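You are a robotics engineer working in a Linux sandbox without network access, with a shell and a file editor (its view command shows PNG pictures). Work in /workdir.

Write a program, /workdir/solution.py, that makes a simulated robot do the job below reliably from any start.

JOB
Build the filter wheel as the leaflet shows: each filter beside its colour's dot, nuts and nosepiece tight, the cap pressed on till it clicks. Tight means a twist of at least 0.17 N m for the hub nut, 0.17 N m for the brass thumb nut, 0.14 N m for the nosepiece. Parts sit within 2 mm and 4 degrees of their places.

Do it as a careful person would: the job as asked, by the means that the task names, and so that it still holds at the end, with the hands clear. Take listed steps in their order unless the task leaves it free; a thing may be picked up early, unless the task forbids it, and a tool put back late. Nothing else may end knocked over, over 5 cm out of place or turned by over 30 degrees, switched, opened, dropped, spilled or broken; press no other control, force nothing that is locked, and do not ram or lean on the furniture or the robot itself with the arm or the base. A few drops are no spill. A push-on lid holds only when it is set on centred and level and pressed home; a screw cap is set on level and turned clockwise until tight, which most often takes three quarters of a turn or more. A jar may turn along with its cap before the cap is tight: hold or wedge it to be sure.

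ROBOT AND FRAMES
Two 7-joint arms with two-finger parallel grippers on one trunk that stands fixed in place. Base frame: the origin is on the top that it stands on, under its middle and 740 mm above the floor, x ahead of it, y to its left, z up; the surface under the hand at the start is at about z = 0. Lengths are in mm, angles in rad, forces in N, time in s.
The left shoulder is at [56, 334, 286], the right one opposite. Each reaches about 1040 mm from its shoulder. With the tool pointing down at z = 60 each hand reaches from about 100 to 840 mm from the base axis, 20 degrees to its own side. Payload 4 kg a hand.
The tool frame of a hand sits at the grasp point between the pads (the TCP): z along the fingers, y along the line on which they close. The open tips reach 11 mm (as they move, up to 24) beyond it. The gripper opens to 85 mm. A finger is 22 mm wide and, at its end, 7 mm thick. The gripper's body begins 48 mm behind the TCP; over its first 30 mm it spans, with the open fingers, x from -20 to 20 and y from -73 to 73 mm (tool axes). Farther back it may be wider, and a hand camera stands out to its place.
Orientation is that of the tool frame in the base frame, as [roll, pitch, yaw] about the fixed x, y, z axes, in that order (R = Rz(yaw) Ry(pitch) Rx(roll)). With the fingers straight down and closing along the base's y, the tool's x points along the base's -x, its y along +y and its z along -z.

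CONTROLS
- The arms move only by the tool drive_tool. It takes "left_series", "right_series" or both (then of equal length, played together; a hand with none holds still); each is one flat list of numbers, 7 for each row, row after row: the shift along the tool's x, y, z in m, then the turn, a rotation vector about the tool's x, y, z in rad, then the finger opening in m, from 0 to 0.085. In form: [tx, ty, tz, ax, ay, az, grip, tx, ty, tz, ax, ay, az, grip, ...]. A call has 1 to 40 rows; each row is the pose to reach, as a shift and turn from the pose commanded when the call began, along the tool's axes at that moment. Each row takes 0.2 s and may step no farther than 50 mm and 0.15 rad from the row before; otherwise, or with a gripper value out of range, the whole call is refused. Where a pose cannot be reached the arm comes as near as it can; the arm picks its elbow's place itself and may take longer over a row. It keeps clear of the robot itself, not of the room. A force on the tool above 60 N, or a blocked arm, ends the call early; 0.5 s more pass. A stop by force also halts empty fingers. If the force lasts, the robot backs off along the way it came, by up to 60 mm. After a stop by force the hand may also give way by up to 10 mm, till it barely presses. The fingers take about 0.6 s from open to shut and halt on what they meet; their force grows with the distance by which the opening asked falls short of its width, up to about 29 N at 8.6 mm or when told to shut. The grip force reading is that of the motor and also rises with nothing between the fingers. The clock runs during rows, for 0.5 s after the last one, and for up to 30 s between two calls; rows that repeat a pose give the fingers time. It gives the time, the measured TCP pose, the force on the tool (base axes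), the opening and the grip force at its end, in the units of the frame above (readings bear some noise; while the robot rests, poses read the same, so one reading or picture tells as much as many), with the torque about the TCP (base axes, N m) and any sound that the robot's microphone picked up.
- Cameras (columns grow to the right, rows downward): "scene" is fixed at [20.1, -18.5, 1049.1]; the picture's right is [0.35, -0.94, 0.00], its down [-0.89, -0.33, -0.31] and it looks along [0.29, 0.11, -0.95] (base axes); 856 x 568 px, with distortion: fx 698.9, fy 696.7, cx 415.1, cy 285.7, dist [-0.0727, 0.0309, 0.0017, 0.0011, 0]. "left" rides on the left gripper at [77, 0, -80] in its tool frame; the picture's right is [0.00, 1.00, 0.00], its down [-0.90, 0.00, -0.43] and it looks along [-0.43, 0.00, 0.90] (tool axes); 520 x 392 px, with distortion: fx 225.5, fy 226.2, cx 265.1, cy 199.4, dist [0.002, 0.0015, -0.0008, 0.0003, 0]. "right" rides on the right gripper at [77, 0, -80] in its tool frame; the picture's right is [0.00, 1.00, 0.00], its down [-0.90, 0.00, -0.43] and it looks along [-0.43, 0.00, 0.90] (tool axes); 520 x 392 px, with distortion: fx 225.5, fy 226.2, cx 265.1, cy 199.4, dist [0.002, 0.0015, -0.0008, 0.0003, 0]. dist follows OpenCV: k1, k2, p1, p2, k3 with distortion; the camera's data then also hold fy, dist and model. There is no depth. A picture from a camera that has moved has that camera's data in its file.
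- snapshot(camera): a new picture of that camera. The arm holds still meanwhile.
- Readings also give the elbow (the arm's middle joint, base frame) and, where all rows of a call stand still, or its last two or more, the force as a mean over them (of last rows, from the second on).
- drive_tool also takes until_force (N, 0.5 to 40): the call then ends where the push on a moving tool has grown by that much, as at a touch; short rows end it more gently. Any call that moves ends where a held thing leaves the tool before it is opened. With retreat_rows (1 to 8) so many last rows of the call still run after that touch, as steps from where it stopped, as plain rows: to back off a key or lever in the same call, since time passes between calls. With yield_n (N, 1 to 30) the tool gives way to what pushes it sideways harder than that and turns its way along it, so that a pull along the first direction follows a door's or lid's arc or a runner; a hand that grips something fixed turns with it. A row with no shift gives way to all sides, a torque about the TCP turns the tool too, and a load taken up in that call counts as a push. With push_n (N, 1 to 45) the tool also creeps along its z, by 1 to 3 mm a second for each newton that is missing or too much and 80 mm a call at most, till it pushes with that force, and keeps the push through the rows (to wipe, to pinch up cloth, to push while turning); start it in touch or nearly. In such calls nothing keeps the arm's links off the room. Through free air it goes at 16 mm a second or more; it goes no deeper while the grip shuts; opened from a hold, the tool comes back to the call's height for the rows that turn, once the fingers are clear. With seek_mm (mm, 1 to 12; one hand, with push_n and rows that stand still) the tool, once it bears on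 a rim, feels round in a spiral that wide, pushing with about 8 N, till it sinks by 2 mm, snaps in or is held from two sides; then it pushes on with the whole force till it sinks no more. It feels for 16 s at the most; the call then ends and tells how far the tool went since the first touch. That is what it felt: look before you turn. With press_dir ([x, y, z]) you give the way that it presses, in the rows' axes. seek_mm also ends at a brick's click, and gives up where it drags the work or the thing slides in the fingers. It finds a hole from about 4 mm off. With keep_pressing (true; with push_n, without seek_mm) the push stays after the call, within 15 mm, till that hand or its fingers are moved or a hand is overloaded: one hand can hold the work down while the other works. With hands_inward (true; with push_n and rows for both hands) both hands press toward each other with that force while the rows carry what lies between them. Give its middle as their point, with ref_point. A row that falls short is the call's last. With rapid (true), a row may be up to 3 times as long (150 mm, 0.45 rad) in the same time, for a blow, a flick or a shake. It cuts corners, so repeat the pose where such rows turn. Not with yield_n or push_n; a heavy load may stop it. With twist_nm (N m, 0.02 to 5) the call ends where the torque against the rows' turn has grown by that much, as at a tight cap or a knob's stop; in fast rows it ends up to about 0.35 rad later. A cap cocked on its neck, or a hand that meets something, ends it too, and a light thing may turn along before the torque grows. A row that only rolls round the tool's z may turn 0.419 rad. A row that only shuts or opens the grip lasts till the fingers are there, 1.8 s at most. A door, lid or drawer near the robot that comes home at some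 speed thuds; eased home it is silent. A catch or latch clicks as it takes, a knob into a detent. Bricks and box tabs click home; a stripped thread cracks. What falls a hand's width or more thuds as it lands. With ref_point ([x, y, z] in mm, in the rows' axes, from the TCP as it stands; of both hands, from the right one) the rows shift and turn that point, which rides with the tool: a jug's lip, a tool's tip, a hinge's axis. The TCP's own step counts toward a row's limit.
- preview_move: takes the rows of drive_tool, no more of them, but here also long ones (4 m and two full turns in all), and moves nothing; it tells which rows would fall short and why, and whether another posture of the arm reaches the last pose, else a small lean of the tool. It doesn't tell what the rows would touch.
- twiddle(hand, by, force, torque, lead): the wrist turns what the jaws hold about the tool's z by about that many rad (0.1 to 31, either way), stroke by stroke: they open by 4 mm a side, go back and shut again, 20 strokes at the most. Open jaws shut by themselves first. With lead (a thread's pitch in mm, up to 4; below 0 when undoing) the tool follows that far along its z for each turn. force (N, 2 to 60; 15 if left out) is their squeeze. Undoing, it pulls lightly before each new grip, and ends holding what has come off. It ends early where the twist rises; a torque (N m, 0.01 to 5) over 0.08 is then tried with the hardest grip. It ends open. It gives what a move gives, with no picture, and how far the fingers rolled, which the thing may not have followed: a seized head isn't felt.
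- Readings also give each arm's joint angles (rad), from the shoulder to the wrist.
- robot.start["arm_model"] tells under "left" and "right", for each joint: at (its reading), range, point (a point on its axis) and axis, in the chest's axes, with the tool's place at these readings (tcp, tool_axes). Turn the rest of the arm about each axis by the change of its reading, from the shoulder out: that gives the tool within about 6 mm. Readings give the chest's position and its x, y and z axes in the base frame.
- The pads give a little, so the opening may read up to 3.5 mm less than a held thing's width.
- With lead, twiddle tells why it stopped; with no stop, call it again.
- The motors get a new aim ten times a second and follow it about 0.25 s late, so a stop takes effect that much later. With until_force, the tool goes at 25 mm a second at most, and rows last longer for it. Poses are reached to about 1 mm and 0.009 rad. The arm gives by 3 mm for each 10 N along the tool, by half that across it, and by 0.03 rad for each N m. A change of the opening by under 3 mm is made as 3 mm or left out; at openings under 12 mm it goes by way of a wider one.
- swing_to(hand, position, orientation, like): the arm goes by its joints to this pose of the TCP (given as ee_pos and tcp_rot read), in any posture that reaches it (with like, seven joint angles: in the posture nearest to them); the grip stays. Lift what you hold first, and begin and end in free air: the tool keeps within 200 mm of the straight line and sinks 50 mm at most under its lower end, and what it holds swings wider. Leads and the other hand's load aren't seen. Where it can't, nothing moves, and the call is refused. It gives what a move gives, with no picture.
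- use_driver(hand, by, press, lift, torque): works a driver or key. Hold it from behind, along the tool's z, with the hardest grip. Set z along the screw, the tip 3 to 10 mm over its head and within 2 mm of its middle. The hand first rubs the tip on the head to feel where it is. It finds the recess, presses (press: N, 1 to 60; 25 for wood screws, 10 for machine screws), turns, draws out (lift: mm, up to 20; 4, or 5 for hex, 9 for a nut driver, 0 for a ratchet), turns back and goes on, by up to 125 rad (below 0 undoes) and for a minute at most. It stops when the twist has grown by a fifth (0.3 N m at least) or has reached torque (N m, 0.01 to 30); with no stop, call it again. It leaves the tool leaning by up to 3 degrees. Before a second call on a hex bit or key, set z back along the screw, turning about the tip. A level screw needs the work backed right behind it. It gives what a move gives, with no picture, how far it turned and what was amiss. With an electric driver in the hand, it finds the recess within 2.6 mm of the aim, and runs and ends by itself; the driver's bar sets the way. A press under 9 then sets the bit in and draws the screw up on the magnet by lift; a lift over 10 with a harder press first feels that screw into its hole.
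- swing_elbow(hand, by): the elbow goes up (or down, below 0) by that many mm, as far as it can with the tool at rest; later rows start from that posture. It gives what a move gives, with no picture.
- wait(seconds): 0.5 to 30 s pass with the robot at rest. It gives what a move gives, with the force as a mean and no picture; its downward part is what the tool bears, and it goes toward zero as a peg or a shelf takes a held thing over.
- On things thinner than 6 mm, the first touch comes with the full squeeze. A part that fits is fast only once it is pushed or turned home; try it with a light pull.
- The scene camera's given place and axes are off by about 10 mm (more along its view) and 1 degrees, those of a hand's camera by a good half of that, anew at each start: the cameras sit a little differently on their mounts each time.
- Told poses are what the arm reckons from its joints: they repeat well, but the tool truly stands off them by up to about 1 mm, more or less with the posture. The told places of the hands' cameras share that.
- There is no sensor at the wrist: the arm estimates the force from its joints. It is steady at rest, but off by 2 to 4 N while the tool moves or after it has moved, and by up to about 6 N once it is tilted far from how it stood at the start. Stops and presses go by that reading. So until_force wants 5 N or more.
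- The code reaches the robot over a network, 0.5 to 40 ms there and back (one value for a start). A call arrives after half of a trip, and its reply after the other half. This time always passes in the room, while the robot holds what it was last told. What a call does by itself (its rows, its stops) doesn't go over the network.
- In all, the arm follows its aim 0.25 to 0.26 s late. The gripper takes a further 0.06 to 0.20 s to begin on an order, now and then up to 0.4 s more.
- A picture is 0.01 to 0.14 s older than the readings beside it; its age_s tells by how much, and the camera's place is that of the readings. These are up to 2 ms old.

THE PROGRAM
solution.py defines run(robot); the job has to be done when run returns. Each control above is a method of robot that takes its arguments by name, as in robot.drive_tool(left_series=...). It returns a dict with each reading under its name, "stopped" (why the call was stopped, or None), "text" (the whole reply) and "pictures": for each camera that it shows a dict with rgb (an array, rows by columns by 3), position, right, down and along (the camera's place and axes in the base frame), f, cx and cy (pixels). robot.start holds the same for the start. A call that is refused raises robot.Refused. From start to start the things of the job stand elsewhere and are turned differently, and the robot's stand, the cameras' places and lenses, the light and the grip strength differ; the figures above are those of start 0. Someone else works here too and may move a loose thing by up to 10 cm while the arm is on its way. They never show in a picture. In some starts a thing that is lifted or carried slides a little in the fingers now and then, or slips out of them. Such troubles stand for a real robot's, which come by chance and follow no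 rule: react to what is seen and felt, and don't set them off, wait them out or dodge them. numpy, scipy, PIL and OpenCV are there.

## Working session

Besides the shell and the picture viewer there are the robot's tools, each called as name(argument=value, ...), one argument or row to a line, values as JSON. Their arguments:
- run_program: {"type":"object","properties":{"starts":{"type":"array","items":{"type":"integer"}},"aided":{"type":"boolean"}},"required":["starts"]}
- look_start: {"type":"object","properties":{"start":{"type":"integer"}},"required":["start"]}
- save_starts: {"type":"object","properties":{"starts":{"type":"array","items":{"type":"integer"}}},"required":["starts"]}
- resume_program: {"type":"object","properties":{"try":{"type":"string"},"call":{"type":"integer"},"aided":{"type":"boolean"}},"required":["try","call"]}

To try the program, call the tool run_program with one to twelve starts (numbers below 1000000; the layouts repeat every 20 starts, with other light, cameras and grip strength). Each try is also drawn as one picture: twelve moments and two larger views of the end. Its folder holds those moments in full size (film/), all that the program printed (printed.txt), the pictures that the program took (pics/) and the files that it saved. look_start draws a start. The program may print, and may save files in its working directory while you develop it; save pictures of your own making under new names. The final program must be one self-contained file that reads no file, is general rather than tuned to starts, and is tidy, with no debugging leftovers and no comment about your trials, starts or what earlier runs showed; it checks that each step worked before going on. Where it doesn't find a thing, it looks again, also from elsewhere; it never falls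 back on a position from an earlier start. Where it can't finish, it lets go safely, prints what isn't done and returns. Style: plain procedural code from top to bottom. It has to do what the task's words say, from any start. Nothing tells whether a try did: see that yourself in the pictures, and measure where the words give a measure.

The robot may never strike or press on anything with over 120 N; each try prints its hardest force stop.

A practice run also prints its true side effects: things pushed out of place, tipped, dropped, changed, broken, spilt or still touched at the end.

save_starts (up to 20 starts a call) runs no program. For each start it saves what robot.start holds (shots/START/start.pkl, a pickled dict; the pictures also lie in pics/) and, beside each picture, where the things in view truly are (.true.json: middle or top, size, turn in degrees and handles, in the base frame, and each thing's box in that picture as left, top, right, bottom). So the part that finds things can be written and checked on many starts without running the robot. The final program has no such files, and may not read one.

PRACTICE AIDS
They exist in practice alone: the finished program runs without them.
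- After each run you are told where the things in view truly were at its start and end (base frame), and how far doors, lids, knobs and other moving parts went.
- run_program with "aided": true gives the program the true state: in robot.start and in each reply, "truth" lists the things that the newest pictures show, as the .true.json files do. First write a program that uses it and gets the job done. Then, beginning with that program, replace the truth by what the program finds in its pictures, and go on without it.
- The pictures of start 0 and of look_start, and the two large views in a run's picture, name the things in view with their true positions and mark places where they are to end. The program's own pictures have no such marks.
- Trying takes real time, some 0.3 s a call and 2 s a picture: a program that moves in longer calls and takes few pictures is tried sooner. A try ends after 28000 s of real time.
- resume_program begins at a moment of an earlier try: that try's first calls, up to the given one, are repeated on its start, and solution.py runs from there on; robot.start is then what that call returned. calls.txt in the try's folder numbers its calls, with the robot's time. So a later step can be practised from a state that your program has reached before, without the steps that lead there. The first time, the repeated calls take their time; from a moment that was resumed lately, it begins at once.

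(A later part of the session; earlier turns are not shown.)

View /workdir/v/041_filters.png

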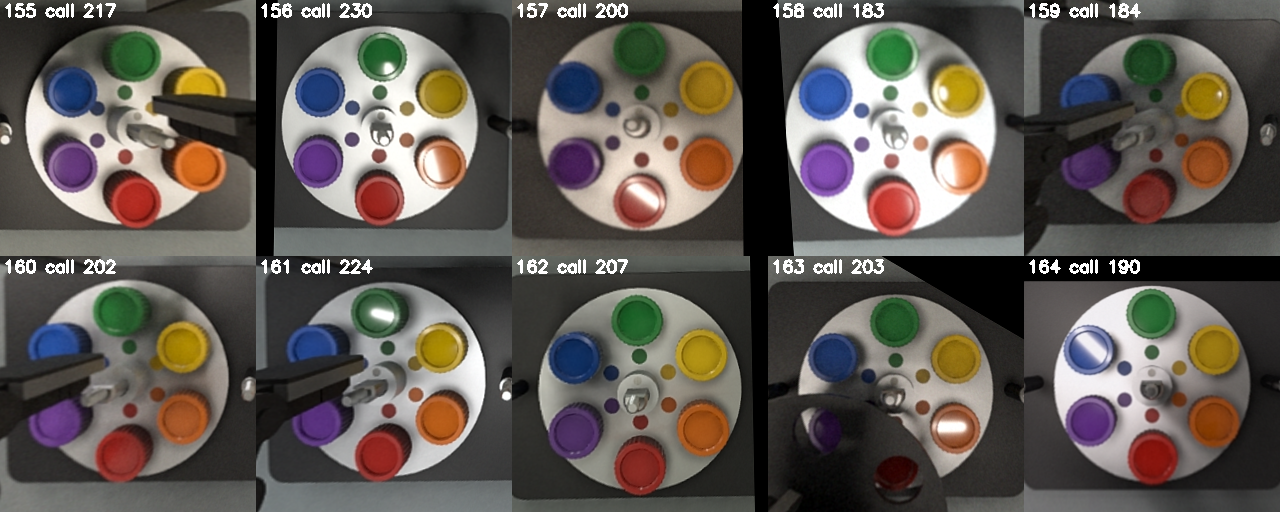

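View /workdir/v/041_keeper.png

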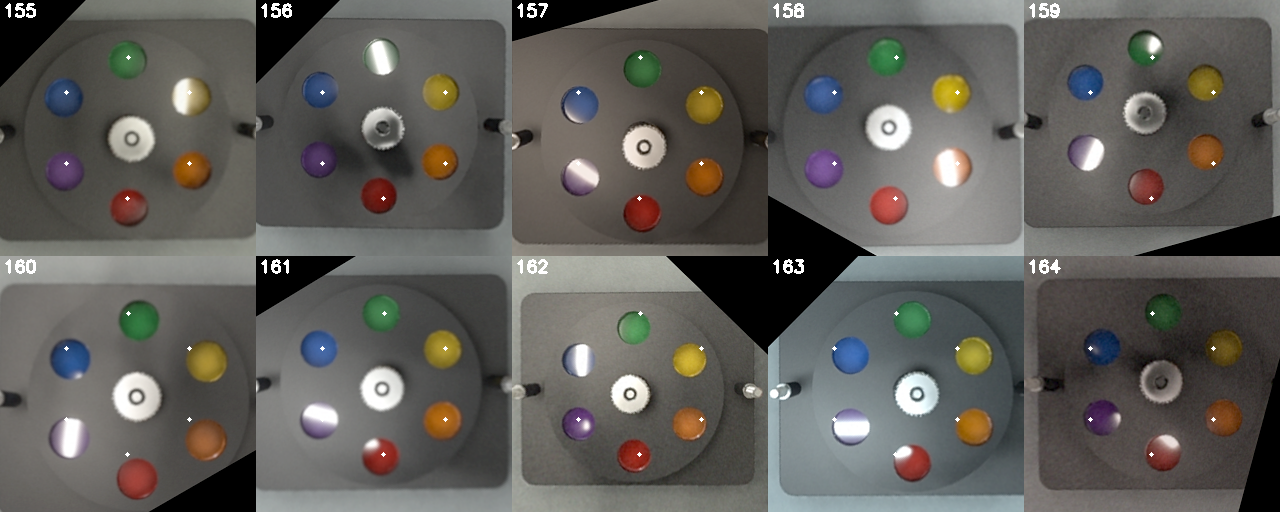

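View /workdir/v/041_s0.png

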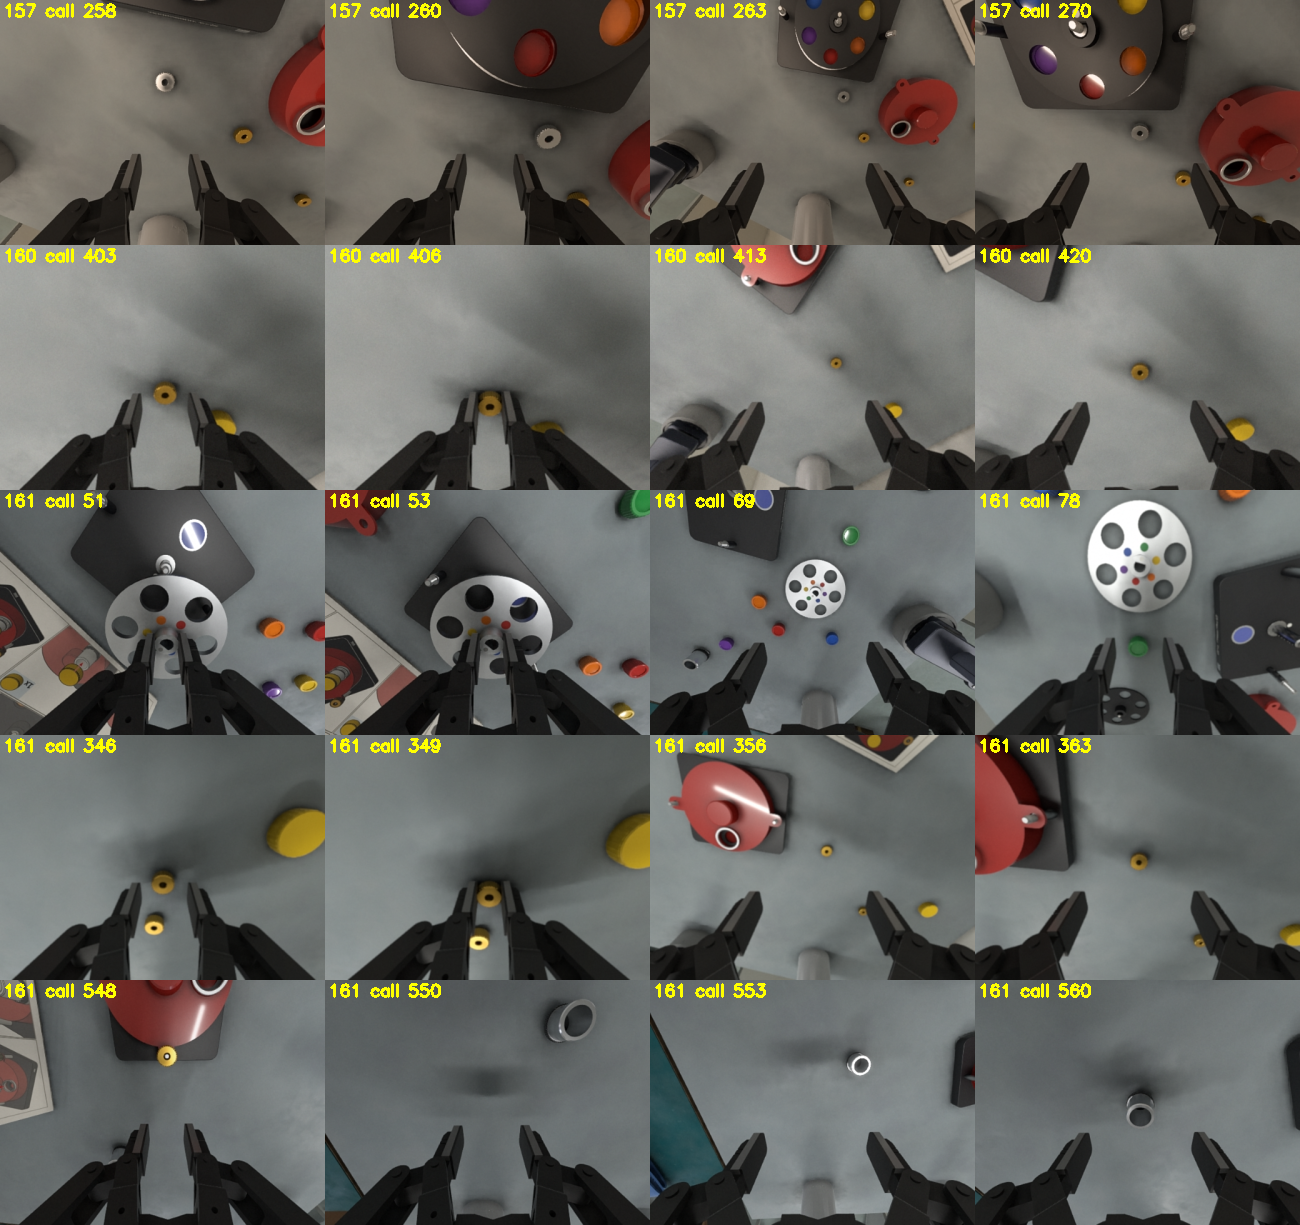

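View /workdir/v/041_s1.png

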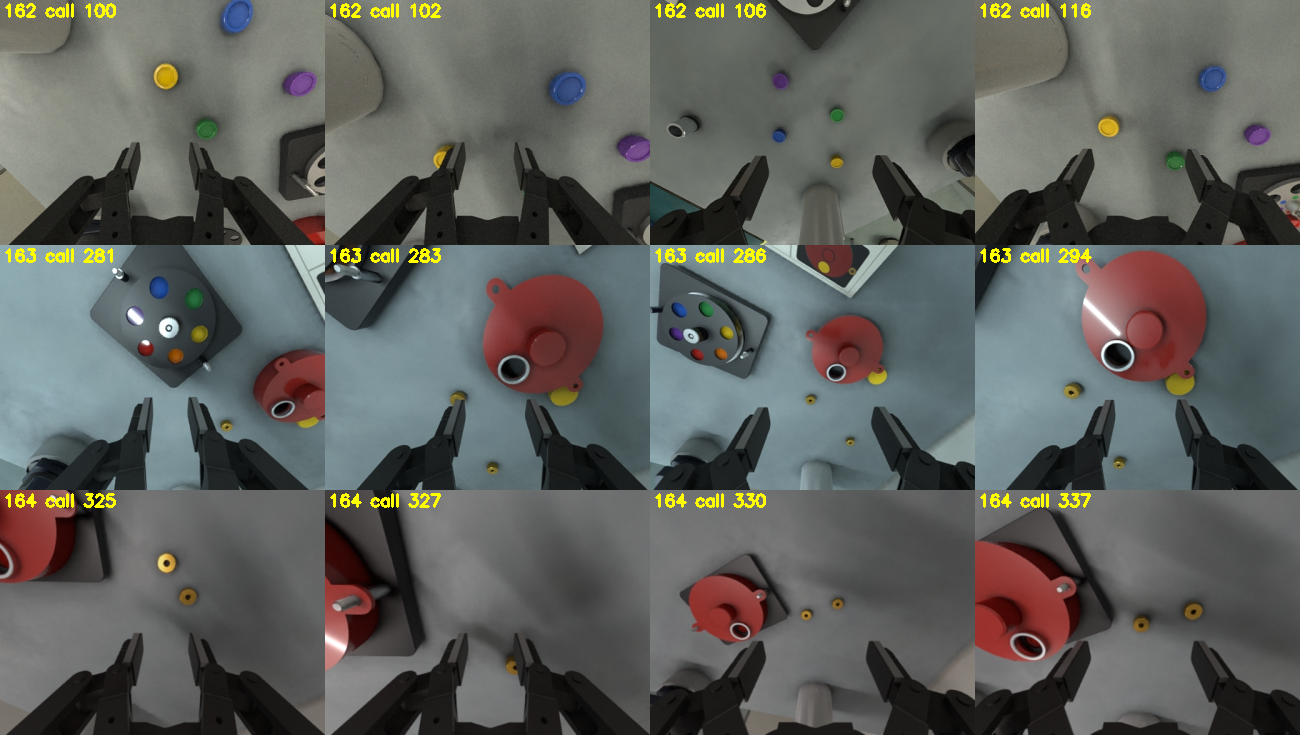

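View /workdir/runs/041_start161/film.png

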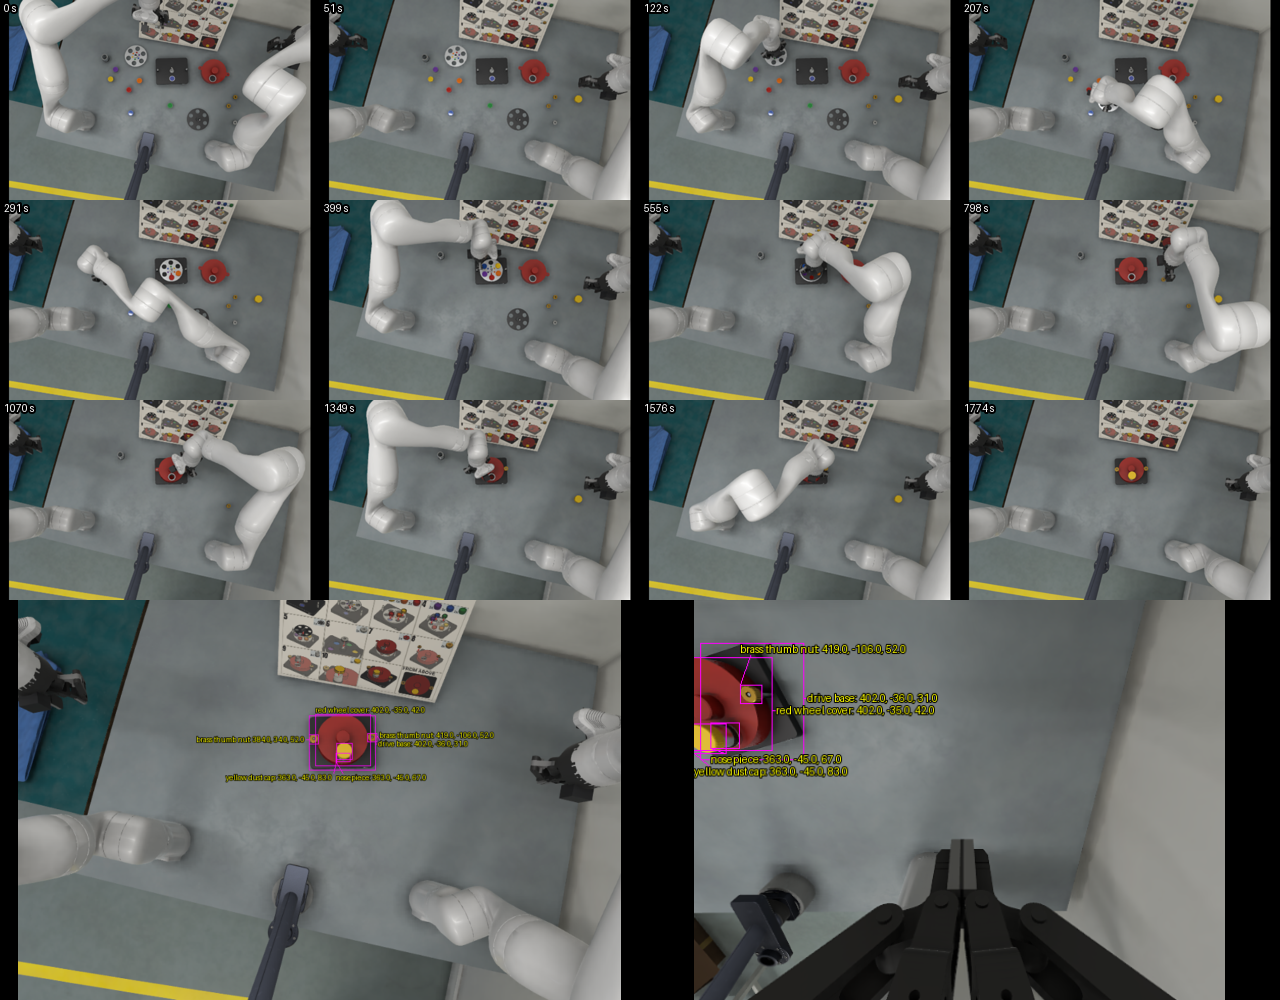

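```bash
cd /workdir; cmp solution.py runs/041_start164/solution.py && echo "same file as tried"; grep -nE "open\(|pickle|truth|dbg|imread|imwrite|sleep" solution.py; grep -n "^import\|^from\|print(" solution.py; tail -16 solution.py
```

```text
same file as tried
6:import cv2
7:import numpy as np
8:from scipy.spatial.transform import Rotation
1724:            print("A move was refused:", refusal)
1738:            print("The base was not found with the", hand, "camera.")
1762:        print("A move was refused:", refusal)
1763:    print("Not done: " + ", ".join(name for name, _, _ in steps) if steps else "The filter wheel is built.")
    return True


def run(robot):
    note(robot.start)
    steps = list(STEPS)
    try:
        if survey(robot):
            while steps and do_step(robot, steps[0]):
                steps.pop(0)
        empty_hands(robot)
        for hand in HANDS:
            park(robot, hand)
    except robot.Refused as refusal:
        print("A move was refused:", refusal)
    print("Not done: " + ", ".join(name for name, _, _ in steps) if steps else "The filter wheel is built.")
```

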